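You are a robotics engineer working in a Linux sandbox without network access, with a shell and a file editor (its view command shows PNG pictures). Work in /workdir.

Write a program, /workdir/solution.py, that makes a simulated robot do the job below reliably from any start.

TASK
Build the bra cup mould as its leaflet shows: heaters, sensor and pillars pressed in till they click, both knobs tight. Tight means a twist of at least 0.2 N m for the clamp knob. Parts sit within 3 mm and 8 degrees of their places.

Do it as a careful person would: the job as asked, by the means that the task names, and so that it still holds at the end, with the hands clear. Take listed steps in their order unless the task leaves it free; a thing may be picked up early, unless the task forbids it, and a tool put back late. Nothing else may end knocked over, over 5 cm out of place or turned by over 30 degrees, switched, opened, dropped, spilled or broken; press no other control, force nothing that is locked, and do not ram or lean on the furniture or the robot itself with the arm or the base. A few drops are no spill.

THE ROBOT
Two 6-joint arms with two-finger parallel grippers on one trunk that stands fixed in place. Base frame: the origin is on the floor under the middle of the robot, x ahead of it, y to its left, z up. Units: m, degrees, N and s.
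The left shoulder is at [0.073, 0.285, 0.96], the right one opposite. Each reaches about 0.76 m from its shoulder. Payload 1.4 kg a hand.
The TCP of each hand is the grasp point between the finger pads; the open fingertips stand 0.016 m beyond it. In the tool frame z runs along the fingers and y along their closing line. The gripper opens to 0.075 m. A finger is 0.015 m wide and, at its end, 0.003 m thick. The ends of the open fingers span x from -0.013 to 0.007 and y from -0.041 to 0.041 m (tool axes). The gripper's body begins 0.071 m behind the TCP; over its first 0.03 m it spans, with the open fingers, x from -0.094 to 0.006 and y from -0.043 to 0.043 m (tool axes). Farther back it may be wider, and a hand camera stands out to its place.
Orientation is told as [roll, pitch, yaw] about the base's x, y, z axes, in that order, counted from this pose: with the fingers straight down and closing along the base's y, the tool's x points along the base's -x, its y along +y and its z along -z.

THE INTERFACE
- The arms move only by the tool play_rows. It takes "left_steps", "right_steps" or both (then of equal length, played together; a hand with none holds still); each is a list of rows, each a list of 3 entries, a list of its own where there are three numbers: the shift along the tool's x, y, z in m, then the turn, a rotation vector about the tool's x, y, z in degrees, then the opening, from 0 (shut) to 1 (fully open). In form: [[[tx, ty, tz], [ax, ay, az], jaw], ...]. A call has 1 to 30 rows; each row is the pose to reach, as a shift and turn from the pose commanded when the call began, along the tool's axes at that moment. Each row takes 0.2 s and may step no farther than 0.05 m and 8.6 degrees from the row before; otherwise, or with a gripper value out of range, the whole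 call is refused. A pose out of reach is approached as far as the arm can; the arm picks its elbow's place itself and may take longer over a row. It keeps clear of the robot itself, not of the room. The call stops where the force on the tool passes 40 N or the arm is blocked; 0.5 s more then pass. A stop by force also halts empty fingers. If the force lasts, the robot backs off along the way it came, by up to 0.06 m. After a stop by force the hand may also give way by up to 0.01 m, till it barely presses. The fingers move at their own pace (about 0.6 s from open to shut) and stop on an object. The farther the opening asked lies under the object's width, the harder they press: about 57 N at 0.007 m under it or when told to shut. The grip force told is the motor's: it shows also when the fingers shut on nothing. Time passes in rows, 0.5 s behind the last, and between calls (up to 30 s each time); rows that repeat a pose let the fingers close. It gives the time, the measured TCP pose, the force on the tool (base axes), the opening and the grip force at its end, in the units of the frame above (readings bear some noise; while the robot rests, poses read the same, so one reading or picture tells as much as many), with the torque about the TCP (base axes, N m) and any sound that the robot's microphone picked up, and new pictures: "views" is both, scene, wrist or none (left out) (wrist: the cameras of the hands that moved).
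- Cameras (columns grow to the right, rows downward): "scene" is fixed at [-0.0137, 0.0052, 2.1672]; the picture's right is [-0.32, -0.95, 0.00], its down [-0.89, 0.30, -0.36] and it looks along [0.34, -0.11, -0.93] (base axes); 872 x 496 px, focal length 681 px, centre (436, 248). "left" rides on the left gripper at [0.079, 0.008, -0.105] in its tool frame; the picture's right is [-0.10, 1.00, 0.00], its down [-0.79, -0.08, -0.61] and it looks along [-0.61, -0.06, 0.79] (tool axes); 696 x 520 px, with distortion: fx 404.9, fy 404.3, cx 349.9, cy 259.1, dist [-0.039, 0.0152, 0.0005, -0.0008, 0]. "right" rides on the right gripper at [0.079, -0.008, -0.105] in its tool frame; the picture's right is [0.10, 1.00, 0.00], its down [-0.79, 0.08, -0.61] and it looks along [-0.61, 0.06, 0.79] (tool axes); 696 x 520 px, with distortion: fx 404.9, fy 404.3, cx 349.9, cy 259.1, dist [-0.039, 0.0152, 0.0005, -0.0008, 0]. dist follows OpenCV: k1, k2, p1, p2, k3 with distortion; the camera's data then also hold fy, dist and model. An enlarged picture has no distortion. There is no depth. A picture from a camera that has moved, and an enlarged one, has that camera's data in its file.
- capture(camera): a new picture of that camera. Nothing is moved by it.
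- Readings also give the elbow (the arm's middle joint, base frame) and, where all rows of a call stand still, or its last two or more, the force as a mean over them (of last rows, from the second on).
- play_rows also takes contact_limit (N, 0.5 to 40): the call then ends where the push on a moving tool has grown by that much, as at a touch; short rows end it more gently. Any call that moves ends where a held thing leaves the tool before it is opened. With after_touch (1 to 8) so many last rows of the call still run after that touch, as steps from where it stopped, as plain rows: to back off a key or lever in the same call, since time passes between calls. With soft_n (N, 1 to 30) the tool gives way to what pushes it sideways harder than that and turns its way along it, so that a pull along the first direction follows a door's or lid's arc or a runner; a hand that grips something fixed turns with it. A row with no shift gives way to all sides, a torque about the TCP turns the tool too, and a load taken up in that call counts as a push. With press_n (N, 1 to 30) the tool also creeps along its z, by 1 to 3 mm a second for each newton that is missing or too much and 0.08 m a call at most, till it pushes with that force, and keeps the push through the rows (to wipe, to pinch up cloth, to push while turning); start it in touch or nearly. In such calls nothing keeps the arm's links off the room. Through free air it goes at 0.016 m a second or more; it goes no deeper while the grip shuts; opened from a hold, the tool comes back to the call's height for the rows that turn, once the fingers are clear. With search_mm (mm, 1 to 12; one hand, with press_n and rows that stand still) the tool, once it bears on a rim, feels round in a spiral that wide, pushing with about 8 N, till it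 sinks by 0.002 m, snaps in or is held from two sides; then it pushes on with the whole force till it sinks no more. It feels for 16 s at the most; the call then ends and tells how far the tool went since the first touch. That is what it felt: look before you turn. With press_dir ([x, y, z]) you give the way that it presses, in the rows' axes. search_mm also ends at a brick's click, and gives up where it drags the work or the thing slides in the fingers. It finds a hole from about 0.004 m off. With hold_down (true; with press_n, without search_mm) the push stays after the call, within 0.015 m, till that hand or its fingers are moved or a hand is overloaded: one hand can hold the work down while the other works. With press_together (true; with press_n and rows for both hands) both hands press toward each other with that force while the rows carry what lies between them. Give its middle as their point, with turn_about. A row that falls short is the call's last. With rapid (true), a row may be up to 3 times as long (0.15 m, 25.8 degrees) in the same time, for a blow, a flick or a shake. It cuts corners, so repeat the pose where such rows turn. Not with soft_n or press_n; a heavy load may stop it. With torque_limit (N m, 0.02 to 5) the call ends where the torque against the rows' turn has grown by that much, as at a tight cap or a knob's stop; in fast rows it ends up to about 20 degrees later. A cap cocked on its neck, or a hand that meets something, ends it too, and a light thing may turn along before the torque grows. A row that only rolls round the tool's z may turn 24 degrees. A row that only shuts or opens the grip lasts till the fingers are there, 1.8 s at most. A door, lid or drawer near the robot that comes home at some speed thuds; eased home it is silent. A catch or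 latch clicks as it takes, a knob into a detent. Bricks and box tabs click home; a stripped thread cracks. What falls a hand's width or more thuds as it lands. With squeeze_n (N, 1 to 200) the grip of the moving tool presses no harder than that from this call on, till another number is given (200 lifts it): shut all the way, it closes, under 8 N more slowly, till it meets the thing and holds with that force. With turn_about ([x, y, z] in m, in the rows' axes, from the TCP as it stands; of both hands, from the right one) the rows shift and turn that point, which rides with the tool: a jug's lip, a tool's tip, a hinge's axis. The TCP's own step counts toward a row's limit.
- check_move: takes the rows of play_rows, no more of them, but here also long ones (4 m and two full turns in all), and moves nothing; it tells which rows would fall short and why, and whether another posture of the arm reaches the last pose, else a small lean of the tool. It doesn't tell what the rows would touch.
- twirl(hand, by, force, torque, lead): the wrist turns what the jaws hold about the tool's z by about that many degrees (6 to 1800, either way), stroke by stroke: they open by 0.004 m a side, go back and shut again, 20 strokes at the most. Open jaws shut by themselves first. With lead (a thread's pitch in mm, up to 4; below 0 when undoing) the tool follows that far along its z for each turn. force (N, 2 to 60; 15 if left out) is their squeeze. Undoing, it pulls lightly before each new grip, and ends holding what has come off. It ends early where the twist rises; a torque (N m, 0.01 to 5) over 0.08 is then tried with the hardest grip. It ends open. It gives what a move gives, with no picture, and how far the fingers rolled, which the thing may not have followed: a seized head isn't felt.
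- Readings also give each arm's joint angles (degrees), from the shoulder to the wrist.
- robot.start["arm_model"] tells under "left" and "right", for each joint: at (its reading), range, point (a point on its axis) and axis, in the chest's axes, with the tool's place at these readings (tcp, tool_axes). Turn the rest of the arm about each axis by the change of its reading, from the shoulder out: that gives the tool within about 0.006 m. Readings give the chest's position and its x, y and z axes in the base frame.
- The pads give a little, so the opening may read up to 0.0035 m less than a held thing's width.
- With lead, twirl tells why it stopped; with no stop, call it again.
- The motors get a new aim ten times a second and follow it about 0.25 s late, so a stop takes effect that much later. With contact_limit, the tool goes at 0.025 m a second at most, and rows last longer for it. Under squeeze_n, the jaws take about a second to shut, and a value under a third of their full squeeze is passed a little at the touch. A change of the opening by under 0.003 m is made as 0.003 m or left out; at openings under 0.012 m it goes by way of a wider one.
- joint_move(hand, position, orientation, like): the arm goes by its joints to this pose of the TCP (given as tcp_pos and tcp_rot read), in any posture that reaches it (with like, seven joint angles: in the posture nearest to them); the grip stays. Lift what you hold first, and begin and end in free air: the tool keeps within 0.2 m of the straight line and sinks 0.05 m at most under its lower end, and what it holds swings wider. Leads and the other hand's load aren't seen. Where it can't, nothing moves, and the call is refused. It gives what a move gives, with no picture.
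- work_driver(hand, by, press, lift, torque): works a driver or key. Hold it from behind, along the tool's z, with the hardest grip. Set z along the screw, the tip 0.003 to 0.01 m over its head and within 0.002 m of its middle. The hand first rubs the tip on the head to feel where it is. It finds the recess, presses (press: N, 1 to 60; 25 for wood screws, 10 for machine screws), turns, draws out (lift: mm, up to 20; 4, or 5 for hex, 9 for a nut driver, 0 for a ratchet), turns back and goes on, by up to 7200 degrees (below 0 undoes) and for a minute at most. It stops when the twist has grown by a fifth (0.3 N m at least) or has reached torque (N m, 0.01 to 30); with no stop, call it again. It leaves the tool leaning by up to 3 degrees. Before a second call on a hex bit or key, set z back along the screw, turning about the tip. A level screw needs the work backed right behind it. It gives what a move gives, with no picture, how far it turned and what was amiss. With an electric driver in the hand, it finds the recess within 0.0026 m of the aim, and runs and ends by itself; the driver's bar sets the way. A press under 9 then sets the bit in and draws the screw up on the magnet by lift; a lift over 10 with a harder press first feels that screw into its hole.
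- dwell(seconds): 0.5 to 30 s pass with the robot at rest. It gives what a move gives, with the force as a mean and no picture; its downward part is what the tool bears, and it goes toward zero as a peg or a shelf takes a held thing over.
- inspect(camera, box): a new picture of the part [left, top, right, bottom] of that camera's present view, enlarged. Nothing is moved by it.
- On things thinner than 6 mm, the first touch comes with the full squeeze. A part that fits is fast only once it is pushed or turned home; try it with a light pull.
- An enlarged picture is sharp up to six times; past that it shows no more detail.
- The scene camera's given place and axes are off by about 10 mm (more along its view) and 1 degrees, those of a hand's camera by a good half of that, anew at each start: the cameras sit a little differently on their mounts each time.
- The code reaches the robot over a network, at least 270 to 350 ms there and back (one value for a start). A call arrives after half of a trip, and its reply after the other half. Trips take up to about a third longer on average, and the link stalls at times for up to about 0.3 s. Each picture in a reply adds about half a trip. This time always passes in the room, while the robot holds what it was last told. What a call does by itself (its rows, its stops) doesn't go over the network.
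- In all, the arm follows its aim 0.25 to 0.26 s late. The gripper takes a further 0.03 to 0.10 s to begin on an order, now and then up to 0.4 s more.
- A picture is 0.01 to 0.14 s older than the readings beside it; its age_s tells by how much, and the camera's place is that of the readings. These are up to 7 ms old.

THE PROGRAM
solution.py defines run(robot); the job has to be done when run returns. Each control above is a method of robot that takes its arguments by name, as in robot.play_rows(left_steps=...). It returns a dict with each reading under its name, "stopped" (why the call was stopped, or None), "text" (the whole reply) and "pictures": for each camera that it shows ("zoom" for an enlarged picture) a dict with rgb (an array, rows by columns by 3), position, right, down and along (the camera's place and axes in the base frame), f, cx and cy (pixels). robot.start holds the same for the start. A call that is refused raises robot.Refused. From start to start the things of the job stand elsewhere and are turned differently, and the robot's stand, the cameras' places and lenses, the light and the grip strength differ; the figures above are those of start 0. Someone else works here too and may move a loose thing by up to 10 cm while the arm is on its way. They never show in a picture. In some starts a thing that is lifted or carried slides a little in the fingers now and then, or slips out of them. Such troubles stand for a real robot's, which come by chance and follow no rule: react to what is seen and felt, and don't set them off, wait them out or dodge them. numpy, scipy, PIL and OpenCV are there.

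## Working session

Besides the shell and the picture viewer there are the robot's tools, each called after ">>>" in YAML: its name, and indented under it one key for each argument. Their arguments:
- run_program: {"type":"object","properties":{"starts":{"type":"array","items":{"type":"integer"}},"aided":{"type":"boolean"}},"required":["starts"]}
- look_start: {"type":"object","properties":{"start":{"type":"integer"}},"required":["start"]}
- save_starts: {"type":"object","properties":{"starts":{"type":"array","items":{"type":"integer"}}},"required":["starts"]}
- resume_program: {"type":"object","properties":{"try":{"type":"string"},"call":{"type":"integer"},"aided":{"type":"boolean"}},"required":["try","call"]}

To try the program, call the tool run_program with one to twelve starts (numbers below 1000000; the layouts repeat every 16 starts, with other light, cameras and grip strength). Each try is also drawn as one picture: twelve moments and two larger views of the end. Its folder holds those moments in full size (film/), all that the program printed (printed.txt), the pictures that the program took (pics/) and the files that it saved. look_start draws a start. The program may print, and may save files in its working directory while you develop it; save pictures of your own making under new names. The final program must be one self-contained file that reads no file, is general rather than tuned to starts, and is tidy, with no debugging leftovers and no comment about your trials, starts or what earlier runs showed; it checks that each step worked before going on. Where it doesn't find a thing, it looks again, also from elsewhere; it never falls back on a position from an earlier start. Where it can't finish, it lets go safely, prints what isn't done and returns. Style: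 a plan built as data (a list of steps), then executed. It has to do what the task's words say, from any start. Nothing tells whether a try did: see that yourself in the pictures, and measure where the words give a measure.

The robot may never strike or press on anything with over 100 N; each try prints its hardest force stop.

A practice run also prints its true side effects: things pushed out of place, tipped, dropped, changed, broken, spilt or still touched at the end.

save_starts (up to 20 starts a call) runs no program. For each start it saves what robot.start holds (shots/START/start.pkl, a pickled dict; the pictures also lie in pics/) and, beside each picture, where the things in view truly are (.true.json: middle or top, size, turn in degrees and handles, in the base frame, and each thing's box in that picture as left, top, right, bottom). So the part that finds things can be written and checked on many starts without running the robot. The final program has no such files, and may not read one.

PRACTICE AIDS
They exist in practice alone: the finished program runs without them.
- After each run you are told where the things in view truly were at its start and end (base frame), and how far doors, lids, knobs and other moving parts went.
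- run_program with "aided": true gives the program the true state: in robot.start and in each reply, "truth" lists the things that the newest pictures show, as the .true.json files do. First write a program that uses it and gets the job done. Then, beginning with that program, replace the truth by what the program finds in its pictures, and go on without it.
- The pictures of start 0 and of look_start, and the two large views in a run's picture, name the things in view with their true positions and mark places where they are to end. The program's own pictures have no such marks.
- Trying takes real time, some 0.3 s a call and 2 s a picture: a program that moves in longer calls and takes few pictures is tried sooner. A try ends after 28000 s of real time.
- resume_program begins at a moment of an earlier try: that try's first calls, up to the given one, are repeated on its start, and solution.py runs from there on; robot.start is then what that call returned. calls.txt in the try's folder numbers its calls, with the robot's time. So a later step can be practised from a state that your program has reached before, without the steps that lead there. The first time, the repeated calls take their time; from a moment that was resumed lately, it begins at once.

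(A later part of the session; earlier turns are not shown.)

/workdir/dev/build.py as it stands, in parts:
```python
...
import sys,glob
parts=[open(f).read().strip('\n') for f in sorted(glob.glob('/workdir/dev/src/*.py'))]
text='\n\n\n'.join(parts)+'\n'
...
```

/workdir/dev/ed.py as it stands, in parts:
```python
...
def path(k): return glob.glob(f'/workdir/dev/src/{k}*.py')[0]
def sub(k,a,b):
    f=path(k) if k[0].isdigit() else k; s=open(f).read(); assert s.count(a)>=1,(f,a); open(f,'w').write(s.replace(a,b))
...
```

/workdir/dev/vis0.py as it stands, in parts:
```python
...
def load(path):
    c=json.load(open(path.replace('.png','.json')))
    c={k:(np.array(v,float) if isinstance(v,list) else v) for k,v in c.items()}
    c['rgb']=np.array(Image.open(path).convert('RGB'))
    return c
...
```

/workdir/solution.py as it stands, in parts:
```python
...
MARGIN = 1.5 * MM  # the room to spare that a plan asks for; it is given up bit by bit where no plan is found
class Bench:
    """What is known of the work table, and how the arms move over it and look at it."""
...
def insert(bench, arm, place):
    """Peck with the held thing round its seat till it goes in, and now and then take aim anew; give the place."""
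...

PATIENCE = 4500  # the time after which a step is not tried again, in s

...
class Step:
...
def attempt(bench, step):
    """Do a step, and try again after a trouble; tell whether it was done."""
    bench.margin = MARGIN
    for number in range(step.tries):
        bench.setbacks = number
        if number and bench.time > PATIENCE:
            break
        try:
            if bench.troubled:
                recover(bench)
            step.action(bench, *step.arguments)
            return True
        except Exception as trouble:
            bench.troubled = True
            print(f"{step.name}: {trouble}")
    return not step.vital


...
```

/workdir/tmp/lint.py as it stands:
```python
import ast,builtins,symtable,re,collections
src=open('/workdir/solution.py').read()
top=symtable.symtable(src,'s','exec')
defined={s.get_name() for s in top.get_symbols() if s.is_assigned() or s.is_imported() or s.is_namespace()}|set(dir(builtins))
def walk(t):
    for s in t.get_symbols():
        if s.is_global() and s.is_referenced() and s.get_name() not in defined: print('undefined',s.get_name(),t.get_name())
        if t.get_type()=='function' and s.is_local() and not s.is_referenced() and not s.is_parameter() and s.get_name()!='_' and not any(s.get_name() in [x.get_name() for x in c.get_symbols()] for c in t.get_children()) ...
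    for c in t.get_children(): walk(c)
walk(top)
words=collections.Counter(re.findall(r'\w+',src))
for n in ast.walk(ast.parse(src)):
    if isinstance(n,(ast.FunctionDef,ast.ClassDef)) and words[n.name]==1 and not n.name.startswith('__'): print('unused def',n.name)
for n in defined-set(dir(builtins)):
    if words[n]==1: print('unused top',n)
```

View /workdir/tmp/v.png

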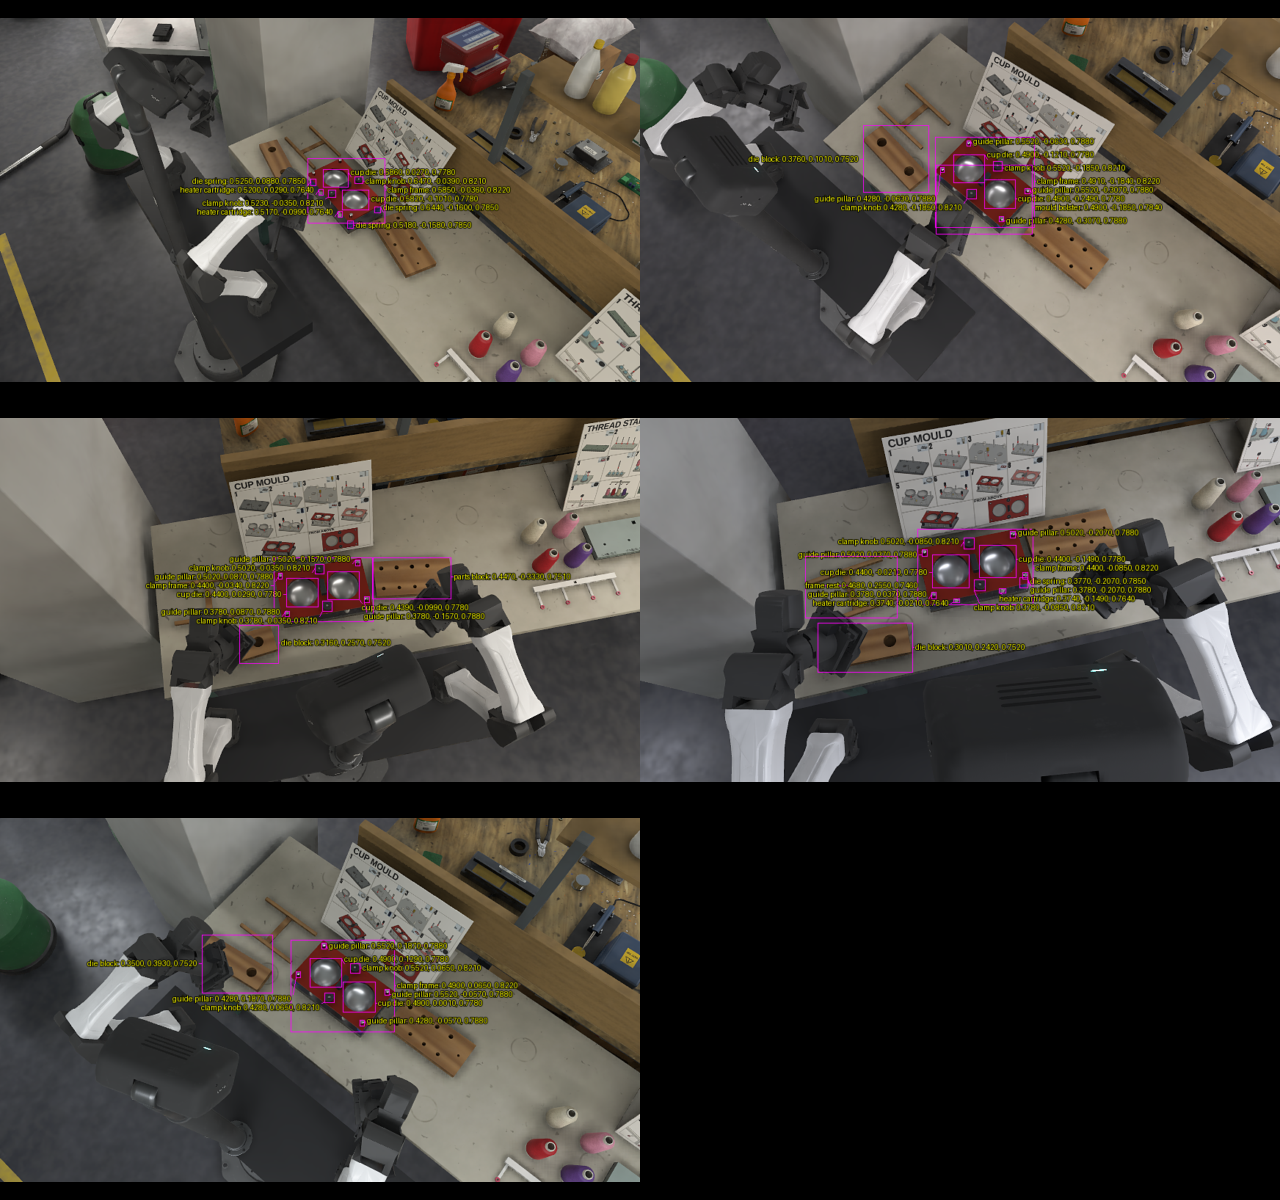

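```bash
cd /workdir; for n in 047 048 049 050 051 052 053 054; do echo "$n n=$(ls -d runs/${n}_* | wc -l) start $(stat -c %y runs/${n}_*/solution.py | cut -c12-19 | sort | head -1) dirs $(stat -c %z runs/${n}_*/calls.txt | cut -c12-16 | tr '\n' ' ') len $(for d in runs/${n}_*; do tail -1 $d/calls.txt | cut -d' ' -f1,2 | tr ' ' '/'; done | tr '\n' ' ')"; done
```

```text
047 n=8 start 06:13:40 dirs 07:46 07:45 07:42 07:42 07:46 07:41 07:47 07:14  len 874/2664.4 821/2306.5 1088/2752.8 1086/2863.1 1062/2628.4 941/2477.2 964/2743.6 650/1885.8 
048 n=10 start 08:32:09 dirs 09:57 09:55 10:10 10:04 09:50 09:29 09:59 09:56 09:51 10:22  len 791/2082.2 804/2103.3 936/2421.1 862/2155.9 749/1970.6 706/1818.9 859/2283.2 833/2177.2 1056/2384.3 1400/3944.1 
049 n=12 start 11:04:46 dirs 12:52 13:20 12:42 12:45 12:53 12:47 13:23 12:46 13:29 12:43 12:43 12:42  len 908/2260.0 1024/2619.4 766/2041.4 842/2166.4 861/2233.5 802/2137.5 1170/2926.9 821/2101.8 1549/4737.4 756/1954.1 790/2076.9 784/1984.9 
050 n=5 start 13:43:09 dirs 14:22 14:22 14:18 14:14 14:25  len 465/1434.0 481/1369.5 415/1194.3 354/1007.1 516/1576.1 
051 n=12 start 15:13:09 dirs 16:49 16:55 16:19 16:12 16:12 16:44 17:07 17:08 16:57 16:02 16:51 16:10  len 893/2335.9 878/2285.3 630/2007.8 742/1810.3 799/1761.0 803/2155.4 931/2774.8 1064/2618.7 898/2470.5 405/1291.9 911/2335.4 538/1726.0 
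052 n=3 start 17:31:35 dirs 18:03 17:55 17:56  len 459/1340.6 350/1004.0 391/1049.5 
053 n=12 start 18:39:42 dirs 20:55 20:02 20:05 20:00 20:08 20:13 20:46 20:09 19:16 20:01 20:04 19:59  len 1801/5223.1 807/2240.7 850/2351.1 836/2190.7 809/2206.1 920/2435.6 1331/3149.2 893/2389.8 401/1103.2 824/2163.3 837/2211.7 775/2039.3 
054 n=6 start 21:10:55 dirs 22:46 22:25 22:17 22:22 22:19 21:50  len 983/2434.3 804/2112.2 722/2035.8 772/2175.3 800/2170.7 607/1589.6 
```

```bash
cd /workdir; python3 - <<'E'
import sys; sys.path.insert(0,'/workdir/dev')
from ed import *
sub('90','PATIENCE = 4500  # the time after which a step is not tried again, in s','PATIENCE = 1400  # how long one step is tried anew, in s')
sub('90','    bench.margin = MARGIN\n','    bench.margin, began = MARGIN, bench.time\n')
sub('90','if number and bench.time > PATIENCE:','if bench.time - began > PATIENCE:')
E
grep -n "self.reply" dev/src/30_arm.py; sed -n '/^class Arm/,/def note\|def room/p' dev/src/30_arm.py | head -50; python3 dev/build.py final; python3 tmp/lint.py | grep -v "unused local"; python3 - <<'E'
import pickle,types,sys
sys.path.insert(0,'/workdir')
import solution as S
r=types.SimpleNamespace(start=pickle.load(open('/workdir/shots/9/start.pkl','rb')))
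B=S.Bench(r); print(B.time,B.margin, S.attempt(B,S.Step('x',lambda b:None)))
E
rm -rf dev/src_055; cp -r dev/src dev/src_055; cp solution.py dev/final_055.py; tail -42 solution.py
```

```text
107:        self.reply = reply
114:        self.heard += str(self.reply.get("heard") or "")
115:        return self.reply
184:            if self.reply["stopped"] or "short by" in self.reply["text"]:
186:                raise Trouble(f"the {self.side} arm was stopped: {self.reply['stopped'] or 'out of reach'}")
class Arm:
    """One arm: its calibrated kinematics, and moves that allow for its friction and softness.

    Joint angles are those of the links; only `motors` and `command` are as the motors read them.
    """

    def __init__(self, robot, side):
        self.robot, self.side = robot, side
        self.sign = 1 if side == "right" else -1
        self.mirror = np.array([self.sign, 1, 1, 1, self.sign, self.sign])
        self.limits = np.sort(JOINT_RANGE * self.mirror, 0)
        self.given_base = shift(0.06, -0.3 * self.sign, 0.96)
        self.errors, self.views = np.zeros(18), []
        self.read(robot.start)
        self.given_mount = inverse(self.given_base @ forward(self.motors)) @ given_place(robot.start["pictures"][side])
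        self.command = self.motors.copy()
        self.opening = FULL_OPENING
        self.lags = np.array([-FRICTION, FRICTION])
        self.rising = np.ones(6, bool)
        self.rest, self.table_tone = FOLDED, np.zeros(3)
        self.held = self.grasp = self.seized = self.origin = None
        self.loaded = self.lost = False
        self.heard = ""

    def read(self, reply):
        angles = np.delete(reply[self.side + "_joint angles"], 2) - np.array([0, 0, 0, 0, 90, 0])
        axes = Rotation.from_euler("xyz", reply[self.side + "_tcp_rot"], degrees=True).as_matrix()
        tcp = pose(reply[self.side + "_tcp_pos"], axes) @ rot("y", np.pi)
        self.motors = np.nanmean([angles * DEG * self.mirror, backward(inverse(self.given_base) @ tcp)], 0)
        self.width = reply[self.side + "_width"]
        self.reply = reply

    def call(self, control, **arguments):
        try:
            self.read(getattr(self.robot, control)(**arguments))
        except self.robot.Refused as refusal:
            raise Trouble(f"the {self.side} arm refused a move: {refusal}") from refusal
        self.heard += str(self.reply.get("heard") or "")
        return self.reply

    @property
    def base(self):
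        return moved(self.given_base, self.errors[:6])

    @property
    def joints(self):
        return self.motors + self.errors[6:12] - gear_slip(self.motors, self.command)

    @property
    def tool(self):
2828 lines
0.0 0.0015 True
    action: callable
    arguments: tuple = ()
    tries: int = 15
    vital: bool = True


PLAN = [Step("find the plate", get_ready, tries=3),
        Step("find the parts", Bench.survey, tries=3),
        Step("fetch the parts that lie out of the way", fetch_strays, tries=8, vital=False),
        *(Step(f"fit {kind.name} {number} of {kind.count}", fit_part, (kind, number))
          for kind in PARTS for number in range(1, kind.count + 1)),
        Step("take the hands clear", fold_arms)]


def attempt(bench, step):
    """Do a step, and try again after a trouble; tell whether it was done."""
    bench.margin, began = MARGIN, bench.time
    for number in range(step.tries):
        bench.setbacks = number
        if bench.time - began > PATIENCE:
            break
        try:
            if bench.troubled:
                recover(bench)
            step.action(bench, *step.arguments)
            return True
        except Exception as trouble:
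            bench.troubled = True
            print(f"{step.name}: {trouble}")
    return not step.vital


def run(robot):
    bench = Bench(robot)
    for number, step in enumerate(PLAN):
        if not attempt(bench, step):
            for ending in (free_hands, free_hands, fold_arms):
                    ending(bench)
            print("Not done:", ", ".join(step.name for step in PLAN[number:]))
            return
    print("The mould is built.")
```

>>> run_program:
  starts: [122,123,124,125,126,127,128,129,130,137]
  aided: false

```text
start 122: the program ran to its end; ended at 2992 s after 1133 calls; force stops 0; side effects: none; picture: runs/055_start122/film.png
truly, at the start (base frame, m): die spring middle [0.641, -0.46, 0.763], turned 113.0 degrees; die spring middle [0.272, -0.397, 0.763], turned 110.0 degrees; die spring middle [0.279, -0.195, 0.763], turned 133.0 degrees; die spring middle [0.316, -0.355, 0.763], turned 108.0 degrees; cup die middle [0.323, 0.36, 0.77], turned 60.0 degrees; cup die middle [0.266, -0.027, 0.768], turned -106.0 degrees; clamp frame middle [0.486, 0.26, 0.766], turned -86.0 degrees; guide pillar middle [0.499, -0.272, 0.787], turned -83.0 degrees; guide pillar middle [0.505, -0.322, 0.787], turned -83.0 degrees; guide pillar middle [0.511, -0.372, 0.787], turned -83.0 degrees; guide pillar middle [0.516, -0.421, 0.787], turned -83.0 degrees; heater cartridge middle [0.404, -0.386, 0.748], turned -175.0 degrees; heater cartridge middle [0.364, -0.285, 0.748], turned -48.0 degrees; heater cartridge middle [0.249, -0.13, 0.748], turned -156.0 degrees; heater cartridge middle [0.606, -0.381, 0.748], turned 12.0 degrees; clamp knob middle [0.276, -0.252, 0.747], turned -75.0 degrees
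truly, at the end (base frame, m): die spring middle [0.378, -0.207, 0.785], turned -150.0 degrees; die spring middle [0.502, -0.206, 0.785], turned 53.0 degrees; die spring middle [0.377, 0.037, 0.785], turned 134.0 degrees; cup die middle [0.44, -0.149, 0.778], turned -64.0 degrees; cup die middle [0.439, -0.021, 0.778], turned 147.0 degrees; clamp frame middle [0.441, -0.084, 0.822], turned -90.0 degrees; guide pillar middle [0.378, 0.037, 0.788], turned -45.0 degrees; guide pillar middle [0.502, -0.207, 0.788], turned -75.0 degrees; guide pillar middle [0.378, -0.207, 0.788], turned -51.0 degrees; guide pillar middle [0.502, 0.037, 0.788], turned 177.0 degrees; heater cartridge middle [0.374, -0.021, 0.764], turned -15.0 degrees; heater cartridge middle [0.374, -0.149, 0.764], turned -165.0 degrees; clamp knob middle [0.378, -0.085, 0.821], turned 38.0 degrees; clamp knob middle [0.502, -0.085, 0.821], turned -23.0 degrees; die block middle [0.318, 0.21, 0.752], turned -92.0 degrees; mould bolster middle [0.44, -0.085, 0.784], turned -90.0 degrees
fit heater 4 of 4: the heater is not where it was
fit pillar 1 of 4: the pillar does not find its seat
fit pillar 1 of 4: the pillar does not find its seat
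fit pillar 1 of 4: the pillar does not find its seat
fit pillar 1 of 4: the pillar does not find its seat
The mould is built.

start 123: the program ran to its end; ended at 2283 s after 859 calls; force stops 1, the hardest at 40 N; side effects: none; picture: runs/055_start123/film.png
truly, at the start (base frame, m): die spring middle [0.359, -0.219, 0.763], turned -40.0 degrees; die spring middle [0.264, -0.188, 0.763], turned 155.0 degrees; die spring middle [0.354, -0.049, 0.763], turned 101.0 degrees; die spring middle [0.685, -0.268, 0.763], turned 27.0 degrees; cup die middle [0.33, 0.476, 0.769], turned -172.0 degrees; cup die middle [0.32, 0.063, 0.768], turned -117.0 degrees; clamp frame middle [0.526, 0.367, 0.766], turned -95.0 degrees; guide pillar middle [0.58, -0.185, 0.787], turned -90.0 degrees; guide pillar middle [0.58, -0.235, 0.787], turned -90.0 degrees; guide pillar middle [0.58, -0.285, 0.787], turned -90.0 degrees; guide pillar middle [0.58, -0.335, 0.787], turned -90.0 degrees; heater cartridge middle [0.443, -0.387, 0.748], turned 126.0 degrees; heater cartridge middle [0.421, -0.243, 0.748], turned 40.0 degrees; heater cartridge middle [0.51, -0.422, 0.748], turned -87.0 degrees; heater cartridge middle [0.653, -0.209, 0.748], turned 176.0 degrees; heat sensor middle [0.305, -0.272, 0.746], turned 9.0 degrees
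truly, at the end (base frame, m): die spring middle [0.539, -0.114, 0.785], turned -72.0 degrees; die spring middle [0.427, 0.137, 0.785], turned -165.0 degrees; die spring middle [0.55, 0.13, 0.785], turned 160.0 degrees; die spring middle [0.415, -0.108, 0.785], turned 102.0 degrees; cup die middle [0.485, 0.075, 0.778], turned 91.0 degrees; cup die middle [0.48, -0.053, 0.778], turned -120.0 degrees; clamp frame middle [0.484, 0.011, 0.822], turned -93.0 degrees; guide pillar middle [0.415, -0.108, 0.788], turned -51.0 degrees; guide pillar middle [0.539, -0.114, 0.788], turned 154.0 degrees; guide pillar middle [0.426, 0.136, 0.788], turned -76.0 degrees; guide pillar middle [0.55, 0.13, 0.788], turned -77.0 degrees; heater cartridge middle [0.414, -0.05, 0.764], turned -169.0 degrees; heater cartridge middle [0.42, 0.078, 0.764], turned -42.0 degrees; clamp knob middle [0.545, 0.008, 0.821], turned -150.0 degrees; clamp knob middle [0.421, 0.014, 0.821], turned 158.0 degrees; die block middle [0.363, 0.321, 0.752], turned -93.0 degrees
fit heater 3 of 4: the heater is not where it was
The mould is built.

start 124: the program ran to its end; ended at 2424 s after 880 calls; force stops 2, the hardest at 40 N; side effects: none; picture: runs/055_start124/film.png
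truly, at the start (base frame, m): die spring middle [0.303, -0.01, 0.763], turned 175.0 degrees; die spring middle [0.425, -0.278, 0.763], turned 94.0 degrees; die spring middle [0.435, -0.367, 0.763], turned -43.0 degrees; die spring middle [0.409, -0.497, 0.763], turned -153.0 degrees; cup die middle [0.338, 0.331, 0.78], turned -84.0 degrees; cup die middle [0.354, 0.192, 0.78], turned -84.0 degrees; clamp frame middle [0.582, 0.326, 0.765], turned -168.0 degrees; guide pillar middle [0.588, -0.276, 0.787], turned -91.0 degrees; guide pillar middle [0.587, -0.326, 0.787], turned -91.0 degrees; guide pillar middle [0.586, -0.376, 0.787], turned -91.0 degrees; guide pillar middle [0.585, -0.426, 0.787], turned -91.0 degrees; heater cartridge middle [0.374, -0.56, 0.748], turned 110.0 degrees; heater cartridge middle [0.329, -0.468, 0.748], turned 58.0 degrees; heater cartridge middle [0.731, -0.404, 0.748], turned 117.0 degrees; heater cartridge middle [0.378, -0.335, 0.748], turned 63.0 degrees; heat sensor middle [0.567, -0.535, 0.746], turned 103.0 degrees
truly, at the end (base frame, m): die spring middle [0.553, 0.038, 0.785], turned -154.0 degrees; die spring middle [0.428, -0.206, 0.785], turned -147.0 degrees; die spring middle [0.552, -0.207, 0.785], turned -44.0 degrees; die spring middle [0.428, 0.037, 0.785], turned 113.0 degrees; cup die middle [0.49, -0.02, 0.778], turned -65.0 degrees; cup die middle [0.49, -0.149, 0.778], turned -77.0 degrees; clamp frame middle [0.49, -0.084, 0.822], turned 90.0 degrees; guide pillar middle [0.552, 0.037, 0.788], turned -46.0 degrees; guide pillar middle [0.552, -0.207, 0.788], turned -75.0 degrees; guide pillar middle [0.428, 0.037, 0.788], turned -46.0 degrees; guide pillar middle [0.428, -0.207, 0.788], turned 88.0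 degrees; heater cartridge middle [0.424, -0.021, 0.764], turned 19.0 degrees; heater cartridge middle [0.424, -0.149, 0.764], turned 130.0 degrees; clamp knob middle [0.552, -0.085, 0.821], turned 148.0 degrees; clamp knob middle [0.428, -0.085, 0.821], turned 140.0 degrees; die block middle [0.351, 0.259, 0.752], turned -84.0 degrees
fit heater 4 of 4: the left arm does not reach
fit heater 4 of 4: the left arm was stopped: stopped in row 15 (left hand): the held thing left the tool; the commanded pose is now the measured one
The mould is built.

start 125: the program ran to its end; ended at 1918 s after 719 calls; force stops 0; side effects: none; picture: runs/055_start125/film.png
truly, at the start (base frame, m): die spring middle [0.342, -0.397, 0.763], turned -179.0 degrees; die spring middle [0.613, -0.398, 0.763], turned 108.0 degrees; die spring middle [0.263, -0.427, 0.763], turned -54.0 degrees; die spring middle [0.378, -0.316, 0.763], turned 125.0 degrees; cup die middle [0.254, 0.343, 0.771], turned 87.0 degrees; cup die middle [0.267, 0.024, 0.768], turned -114.0 degrees; clamp frame middle [0.474, 0.259, 0.766], turned -94.0 degrees; guide pillar middle [0.524, -0.282, 0.787], turned -90.0 degrees; guide pillar middle [0.524, -0.332, 0.787], turned -90.0 degrees; guide pillar middle [0.524, -0.382, 0.787], turned -90.0 degrees; guide pillar middle [0.525, -0.432, 0.787], turned -90.0 degrees; heater cartridge middle [0.343, -0.444, 0.748], turned -104.0 degrees; heater cartridge middle [0.309, -0.107, 0.748], turned -39.0 degrees; heater cartridge middle [0.51, -0.56, 0.748], turned 134.0 degrees; heater cartridge middle [0.324, -0.243, 0.748], turned 158.0 degrees; heat sensor middle [0.676, -0.402, 0.746], turned -30.0 degrees
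truly, at the end (base frame, m): die spring middle [0.367, 0.031, 0.785], turned -118.0 degrees; die spring middle [0.492, 0.036, 0.785], turned 171.0 degrees; die spring middle [0.376, -0.212, 0.785], turned 58.0 degrees; die spring middle [0.5, -0.209, 0.785], turned 119.0 degrees; cup die middle [0.436, -0.153, 0.778], turned -147.0 degrees; cup die middle [0.431, -0.025, 0.778], turned -126.0 degrees; clamp frame middle [0.434, -0.088, 0.822], turned -88.0 degrees; guide pillar middle [0.491, 0.035, 0.788], turned -43.0 degrees; guide pillar middle [0.367, 0.031, 0.788], turned 137.0 degrees; guide pillar middle [0.5, -0.208, 0.788], turned -58.0 degrees; guide pillar middle [0.376, -0.213, 0.788], turned 138.0 degrees; heater cartridge middle [0.37, -0.155, 0.765], turned -162.0 degrees; heater cartridge middle [0.366, -0.027, 0.765], turned 137.0 degrees; clamp knob middle [0.372, -0.091, 0.821], turned 135.0 degrees; clamp knob middle [0.496, -0.086, 0.821], turned 93.0 degrees; die block middle [0.321, 0.26, 0.752], turned -90.0 degrees
The mould is built.

start 126: the program ran to its end; ended at 2449 s after 1020 calls; force stops 0; side effects: none; picture: runs/055_start126/film.png
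truly, at the start (base frame, m): die spring middle [0.432, -0.051, 0.763], turned 165.0 degrees; die spring middle [0.761, -0.318, 0.763], turned 148.0 degrees; die spring middle [0.412, -0.474, 0.763], turned -124.0 degrees; die spring middle [0.417, -0.285, 0.763], turned 143.0 degrees; cup die middle [0.489, 0.411, 0.77], turned -179.0 degrees; cup die middle [0.395, 0.148, 0.771], turned 39.0 degrees; clamp frame middle [0.65, 0.275, 0.766], turned -90.0 degrees; guide pillar middle [0.68, -0.235, 0.787], turned -90.0 degrees; guide pillar middle [0.68, -0.285, 0.787], turned -90.0 degrees; guide pillar middle [0.68, -0.335, 0.787], turned -90.0 degrees; guide pillar middle [0.68, -0.385, 0.787], turned -90.0 degrees; heater cartridge middle [0.402, -0.139, 0.748], turned 69.0 degrees; heater cartridge middle [0.479, -0.313, 0.748], turned 98.0 degrees; heater cartridge middle [0.512, -0.556, 0.748], turned 178.0 degrees; heater cartridge middle [0.46, -0.194, 0.748], turned 175.0 degrees; heat sensor middle [0.532, -0.323, 0.746], turned -164.0 degrees
truly, at the end (base frame, m): die spring middle [0.638, 0.094, 0.785], turned 166.0 degrees; die spring middle [0.526, -0.156, 0.785], turned 126.0 degrees; die spring middle [0.65, -0.15, 0.785], turned -8.0 degrees; die spring middle [0.514, 0.088, 0.785], turned 117.0 degrees; cup die middle [0.586, -0.095, 0.778], turned 92.0 degrees; cup die middle [0.579, 0.032, 0.778], turned 179.0 degrees; clamp frame middle [0.583, -0.031, 0.822], turned -87.0 degrees; guide pillar middle [0.526, -0.156, 0.788], turned -117.0 degrees; guide pillar middle [0.65, -0.15, 0.788], turned -73.0 degrees; guide pillar middle [0.514, 0.087, 0.788], turned -57.0 degrees; guide pillar middle [0.638, 0.093, 0.788], turned -70.0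 degrees; heater cartridge middle [0.519, -0.099, 0.764], turned -179.0 degrees; heater cartridge middle [0.513, 0.029, 0.764], turned 158.0 degrees; heat sensor middle [0.552, -0.033, 0.764], turned 161.0 degrees; clamp knob middle [0.644, -0.029, 0.821], turned 81.0 degrees; clamp knob middle [0.52, -0.035, 0.821], turned -168.0 degrees
fit sensor 1 of 1: the sensor does not find its seat
fit sensor 1 of 1: the sensor is not where it was
fit spring 4 of 4: the spring is not where it was
The mould is built.

start 127: the program ran to its end; ended at 2692 s after 1002 calls; force stops 0; side effects: none; picture: runs/055_start127/film.png
truly, at the start (base frame, m): die spring middle [0.671, -0.299, 0.763], turned -81.0 degrees; die spring middle [0.288, 0.031, 0.763], turned 11.0 degrees; die spring middle [0.253, -0.095, 0.763], turned 34.0 degrees; die spring middle [0.607, -0.3, 0.763], turned 176.0 degrees; cup die middle [0.247, 0.439, 0.77], turned -141.0 degrees; cup die middle [0.237, 0.125, 0.769], turned -80.0 degrees; clamp frame middle [0.519, 0.364, 0.766], turned -1.0 degrees; guide pillar middle [0.53, -0.185, 0.787], turned -90.0 degrees; guide pillar middle [0.53, -0.235, 0.787], turned -90.0 degrees; guide pillar middle [0.53, -0.285, 0.787], turned -90.0 degrees; guide pillar middle [0.53, -0.335, 0.787], turned -90.0 degrees; heater cartridge middle [0.557, -0.068, 0.748], turned -153.0 degrees; heater cartridge middle [0.365, -0.474, 0.748], turned 31.0 degrees; heater cartridge middle [0.368, -0.319, 0.748], turned -109.0 degrees; heater cartridge middle [0.615, -0.446, 0.748], turned 166.0 degrees; heat sensor middle [0.508, -0.144, 0.746], turned -133.0 degrees
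truly, at the end (base frame, m): die spring middle [0.364, -0.109, 0.785], turned 1.0 degrees; die spring middle [0.499, 0.13, 0.785], turned 88.0 degrees; die spring middle [0.375, 0.135, 0.785], turned 81.0 degrees; die spring middle [0.488, -0.114, 0.785], turned 161.0 degrees; cup die middle [0.429, -0.053, 0.778], turned 91.0 degrees; cup die middle [0.434, 0.075, 0.778], turned -49.0 degrees; clamp frame middle [0.431, 0.012, 0.822], turned -93.0 degrees; guide pillar middle [0.365, -0.108, 0.788], turned 118.0 degrees; guide pillar middle [0.488, -0.114, 0.788], turned -78.0 degrees; guide pillar middle [0.375, 0.135, 0.788], turned -42.0 degrees; guide pillar middle [0.499, 0.13, 0.788], turned -93.0 degrees; heater cartridge middle [0.369, 0.078, 0.764], turned 145.0 degrees; heater cartridge middle [0.363, -0.05, 0.764], turned -120.0 degrees; clamp knob middle [0.37, 0.013, 0.821], turned 77.0 degrees; clamp knob middle [0.494, 0.008, 0.821], turned 138.0 degrees; die block middle [0.272, 0.279, 0.752], turned -89.0 degrees
fit heater 3 of 4: the fingers missed the heater
fit heater 4 of 4: the hand does not get to the heater
The mould is built.

start 128: the program ran to its end; ended at 1119 s after 386 calls; force stops 1, the hardest at 40 N; side effects: none; picture: runs/055_start128/film.png
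truly, at the start (base frame, m): die spring middle [0.323, -0.084, 0.763], turned 53.0 degrees; die spring middle [0.608, -0.129, 0.763], turned -62.0 degrees; die spring middle [0.396, -0.47, 0.763], turned -11.0 degrees; die spring middle [0.476, -0.676, 0.763], turned 38.0 degrees; cup die middle [0.377, 0.274, 0.769], turned -96.0 degrees; cup die middle [0.336, 0.057, 0.77], turned -179.0 degrees; clamp frame middle [0.55, 0.125, 0.766], turned -90.0 degrees; guide pillar middle [0.573, -0.387, 0.787], turned -100.0 degrees; guide pillar middle [0.565, -0.436, 0.787], turned -100.0 degrees; guide pillar middle [0.557, -0.486, 0.787], turned -100.0 degrees; guide pillar middle [0.548, -0.535, 0.787], turned -100.0 degrees; heater cartridge middle [0.3, -0.511, 0.748], turned -29.0 degrees; heater cartridge middle [0.377, -0.376, 0.748], turned 174.0 degrees; heater cartridge middle [0.748, -0.465, 0.748], turned -130.0 degrees; heater cartridge middle [0.678, -0.613, 0.748], turned 131.0 degrees; heat sensor middle [0.703, -0.492, 0.746], turned 175.0 degrees
truly, at the end (base frame, m): die spring middle [0.323, -0.084, 0.763], turned 53.0 degrees; die spring middle [0.608, -0.129, 0.763], turned -62.0 degrees; die spring middle [0.396, -0.47, 0.763], turned -11.0 degrees; die spring middle [0.476, -0.676, 0.763], turned 38.0 degrees; cup die middle [0.377, 0.274, 0.769], turned -96.0 degrees; cup die middle [0.336, 0.057, 0.77], turned -179.0 degrees; clamp frame middle [0.55, 0.125, 0.766], turned -90.0 degrees; guide pillar middle [0.523, -0.384, 0.787], turned -89.0 degrees; guide pillar middle [0.523, -0.434, 0.787], turned -100.0 degrees; guide pillar middle [0.525, -0.484, 0.787], turned -89.0 degrees; guide pillar middle [0.526, -0.534, 0.787], turned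 -89.0 degrees; heater cartridge middle [0.424, -0.121, 0.764], turned 75.0 degrees; heater cartridge middle [0.556, -0.249, 0.764], turned 166.0 degrees; heater cartridge middle [0.556, -0.121, 0.764], turned 122.0 degrees; heater cartridge middle [0.684, -0.686, 0.748], turned -27.0 degrees; heat sensor middle [0.703, -0.492, 0.746], turned 175.0 degrees
fetch the parts that lie out of the way: the heater is not where it was
fetch the parts that lie out of the way: no grasp takes the heater to its place
fetch the parts that lie out of the way: no grasp takes the heater to its place
fetch the parts that lie out of the way: no grasp takes the heater to its place
fetch the parts that lie out of the way: no grasp takes the heater to its place
fetch the parts that lie out of the way: no grasp takes the heater to its place
fetch the parts that lie out of the way: no grasp takes the heater to its place
fetch the parts that lie out of the way: no grasp takes the heater to its place
fit heater 4 of 4: no grasp takes the heater to its place
fit heater 4 of 4: no grasp takes the heater to its place
fit heater 4 of 4: no grasp takes the heater to its place
fit heater 4 of 4: no grasp takes the heater to its place
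fit heater 4 of 4: no grasp takes the heater to its place
fit heater 4 of 4: no grasp takes the heater to its place
fit heater 4 of 4: no grasp takes the heater to its place
fit heater 4 of 4: no grasp takes the heater to its place
fit heater 4 of 4: no grasp takes the heater to its place
fit heater 4 of 4: no grasp takes the heater to its place
fit heater 4 of 4: no grasp takes the heater to its place
fit heater 4 of 4: no grasp takes the heater to its place
fit heater 4 of 4: no grasp takes the heater to its place
fit heater 4 of 4: no grasp takes the heater to its place
fit heater 4 of 4: no grasp takes the heater to its place
Not done: fit heater 4 of 4, fit sensor 1 of 1, fit pillar 1 of 4, fit pillar 2 of 4, fit pillar 3 of 4, fit pillar 4 of 4, fit die 1 of 2, fit die 2 of 2, fit spring 1 of 4, fit spring 2 of 4, fit spring 3 of 4, fit spring 4 of 4, fit frame 1 of 1, fit knob 1 of 2, fit knob 2 of 2, take the hands clear

start 129: the program ran to its end; ended at 2148 s after 822 calls; force stops 0; side effects: none; picture: runs/055_start129/film.png
truly, at the start (base frame, m): die spring middle [0.42, -0.038, 0.763], turned -19.0 degrees; die spring middle [0.358, 0.065, 0.763], turned 41.0 degrees; die spring middle [0.65, -0.038, 0.763], turned 116.0 degrees; die spring middle [0.44, -0.189, 0.763], turned 126.0 degrees; cup die middle [0.443, 0.443, 0.78], turned -83.0 degrees; cup die middle [0.383, 0.288, 0.77], turned -37.0 degrees; clamp frame middle [0.605, 0.425, 0.766], turned 91.0 degrees; guide pillar middle [0.619, -0.176, 0.787], turned -97.0 degrees; guide pillar middle [0.614, -0.225, 0.787], turned -97.0 degrees; guide pillar middle [0.608, -0.275, 0.787], turned -97.0 degrees; guide pillar middle [0.602, -0.325, 0.787], turned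 -97.0 degrees; heater cartridge middle [0.598, -0.464, 0.748], turned 153.0 degrees; heater cartridge middle [0.409, 0.018, 0.748], turned -94.0 degrees; heater cartridge middle [0.437, -0.347, 0.748], turned 166.0 degrees; heater cartridge middle [0.482, -0.447, 0.748], turned 16.0 degrees; heat sensor middle [0.391, -0.146, 0.746], turned -62.0 degrees
truly, at the end (base frame, m): die spring middle [0.476, 0.138, 0.785], turned 46.0 degrees; die spring middle [0.477, -0.107, 0.785], turned 151.0 degrees; die spring middle [0.602, -0.107, 0.785], turned 107.0 degrees; cup die middle [0.538, 0.08, 0.778], turned -138.0 degrees; cup die middle [0.539, -0.048, 0.778], turned 85.0 degrees; clamp frame middle [0.539, 0.016, 0.822], turned 90.0 degrees; guide pillar middle [0.6, 0.138, 0.788], turned -45.0 degrees; guide pillar middle [0.478, -0.107, 0.788], turned 58.0 degrees; guide pillar middle [0.602, -0.106, 0.788], turned -89.0 degrees; guide pillar middle [0.476, 0.137, 0.788], turned -58.0 degrees; heater cartridge middle [0.473, -0.049, 0.764], turned 137.0 degrees; heater cartridge middle [0.473, 0.079, 0.764], turned -3.0 degrees; heater cartridge middle [0.605, -0.048, 0.764], turned 136.0 degrees; heat sensor middle [0.509, 0.015, 0.764], turned -164.0 degrees; clamp knob middle [0.477, 0.015, 0.821], turned -76.0 degrees; clamp knob middle [0.601, 0.016, 0.821], turned -84.0 degrees
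fit heater 1 of 4: the heater is not where it was
The mould is built.

start 130: the program ran to its end; ended at 2320 s after 874 calls; force stops 0; side effects: none; picture: runs/055_start130/film.png
truly, at the start (base frame, m): die spring middle [0.556, -0.452, 0.763], turned 170.0 degrees; die spring middle [0.416, -0.186, 0.763], turned 143.0 degrees; die spring middle [0.435, -0.392, 0.763], turned -4.0 degrees; die spring middle [0.496, -0.411, 0.763], turned 24.0 degrees; cup die middle [0.434, 0.317, 0.77], turned 150.0 degrees; cup die middle [0.413, -0.014, 0.768], turned 91.0 degrees; clamp frame middle [0.732, 0.228, 0.766], turned 2.0 degrees; guide pillar middle [0.702, -0.353, 0.787], turned -91.0 degrees; guide pillar middle [0.701, -0.403, 0.787], turned -91.0 degrees; guide pillar middle [0.701, -0.453, 0.787], turned -91.0 degrees; guide pillar middle [0.7, -0.503, 0.787], turned -91.0 degrees; heater cartridge middle [0.412, -0.136, 0.748], turned 101.0 degrees; heater cartridge middle [0.469, -0.227, 0.748], turned 70.0 degrees; heater cartridge middle [0.492, -0.348, 0.748], turned -63.0 degrees; heater cartridge middle [0.468, -0.611, 0.748], turned 152.0 degrees; heat sensor middle [0.468, -0.501, 0.746], turned -51.0 degrees
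truly, at the end (base frame, m): die spring middle [0.641, -0.014, 0.785], turned 156.0 degrees; die spring middle [0.524, -0.262, 0.785], turned 17.0 degrees; die spring middle [0.515, -0.018, 0.785], turned 63.0 degrees; cup die middle [0.584, -0.202, 0.778], turned 67.0 degrees; cup die middle [0.58, -0.074, 0.778], turned 95.0 degrees; clamp frame middle [0.582, -0.137, 0.822], turned -88.0 degrees; guide pillar middle [0.64, -0.014, 0.788], turned -73.0 degrees; guide pillar middle [0.649, -0.257, 0.788], turned -59.0 degrees; guide pillar middle [0.516, -0.018, 0.788], turned -28.0 degrees; guide pillar middle [0.525, -0.262, 0.788], turned -43.0 degrees; heater cartridge middle [0.519, -0.204, 0.764], turned 166.0 degrees; heater cartridge middle [0.514, -0.076, 0.764], turned 121.0 degrees; heat sensor middle [0.552, -0.139, 0.764], turned 93.0 degrees; clamp knob middle [0.644, -0.136, 0.821], turned 6.0 degrees; clamp knob middle [0.52, -0.14, 0.821], turned -24.0 degrees
fit heater 4 of 4: the hand does not get to the heater
fit spring 2 of 4: the spring does not find its seat
The mould is built.

start 137: the program ran to its end; ended at 3444 s after 1101 calls; force stops 0; side effects: none; picture: runs/055_start137/film.png
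truly, at the start (base frame, m): die spring middle [0.448, -0.502, 0.763], turned 6.0 degrees; die spring middle [0.424, -0.321, 0.763], turned 25.0 degrees; die spring middle [0.752, -0.446, 0.763], turned 146.0 degrees; die spring middle [0.415, -0.66, 0.763], turned 41.0 degrees; cup die middle [0.405, 0.244, 0.77], turned -40.0 degrees; cup die middle [0.469, 0.091, 0.78], turned -94.0 degrees; clamp frame middle [0.637, 0.13, 0.766], turned -95.0 degrees; guide pillar middle [0.67, -0.374, 0.787], turned -89.0 degrees; guide pillar middle [0.671, -0.424, 0.787], turned -89.0 degrees; guide pillar middle [0.672, -0.474, 0.787], turned -89.0 degrees; guide pillar middle [0.673, -0.524, 0.787], turned -89.0 degrees; heater cartridge middle [0.449, -0.46, 0.748], turned 72.0 degrees; heater cartridge middle [0.527, -0.561, 0.748], turned -63.0 degrees; heater cartridge middle [0.434, -0.599, 0.748], turned -152.0 degrees; heater cartridge middle [0.721, -0.385, 0.748], turned 158.0 degrees; heat sensor middle [0.515, -0.478, 0.746], turned -20.0 degrees
truly, at the end (base frame, m): die spring middle [0.448, -0.502, 0.763], turned 6.0 degrees; die spring middle [0.424, -0.321, 0.763], turned 25.0 degrees; die spring middle [0.752, -0.446, 0.763], turned 146.0 degrees; die spring middle [0.415, -0.66, 0.763], turned 41.0 degrees; cup die middle [0.405, 0.244, 0.77], turned -40.0 degrees; cup die middle [0.469, 0.091, 0.78], turned -94.0 degrees; clamp frame middle [0.637, 0.13, 0.766], turned -95.0 degrees; guide pillar middle [0.631, -0.442, 0.787], turned -89.0 degrees; guide pillar middle [0.424, -0.098, 0.746], turned 60.0 degrees; guide pillar middle [0.644, -0.492, 0.787], turned -77.0 degrees; guide pillar middle [0.655, -0.54, 0.787], turned -77.0 degrees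; heater cartridge middle [0.656, -0.121, 0.764], turned 19.0 degrees; heater cartridge middle [0.408, -0.545, 0.758], turned 120.0 degrees; heater cartridge middle [0.524, -0.121, 0.764], turned 152.0 degrees; heater cartridge middle [0.656, -0.249, 0.764], turned -143.0 degrees; heat sensor middle [0.515, -0.478, 0.746], turned -20.0 degrees
fit heater 1 of 4: the heater can not be brought to its place as it is held
fit heater 1 of 4: the heater can not be brought to its place as it is held
fit heater 4 of 4: no heater is in sight
fit heater 4 of 4: no heater is in sight
fit heater 4 of 4: no heater is in sight
fit heater 4 of 4: no heater is in sight
fit heater 4 of 4: no heater is in sight
fit heater 4 of 4: no heater is in sight
Not done: fit heater 4 of 4, fit sensor 1 of 1, fit pillar 1 of 4, fit pillar 2 of 4, fit pillar 3 of 4, fit pillar 4 of 4, fit die 1 of 2, fit die 2 of 2, fit spring 1 of 4, fit spring 2 of 4, fit spring 3 of 4, fit spring 4 of 4, fit frame 1 of 1, fit knob 1 of 2, fit knob 2 of 2, take the hands clear
```

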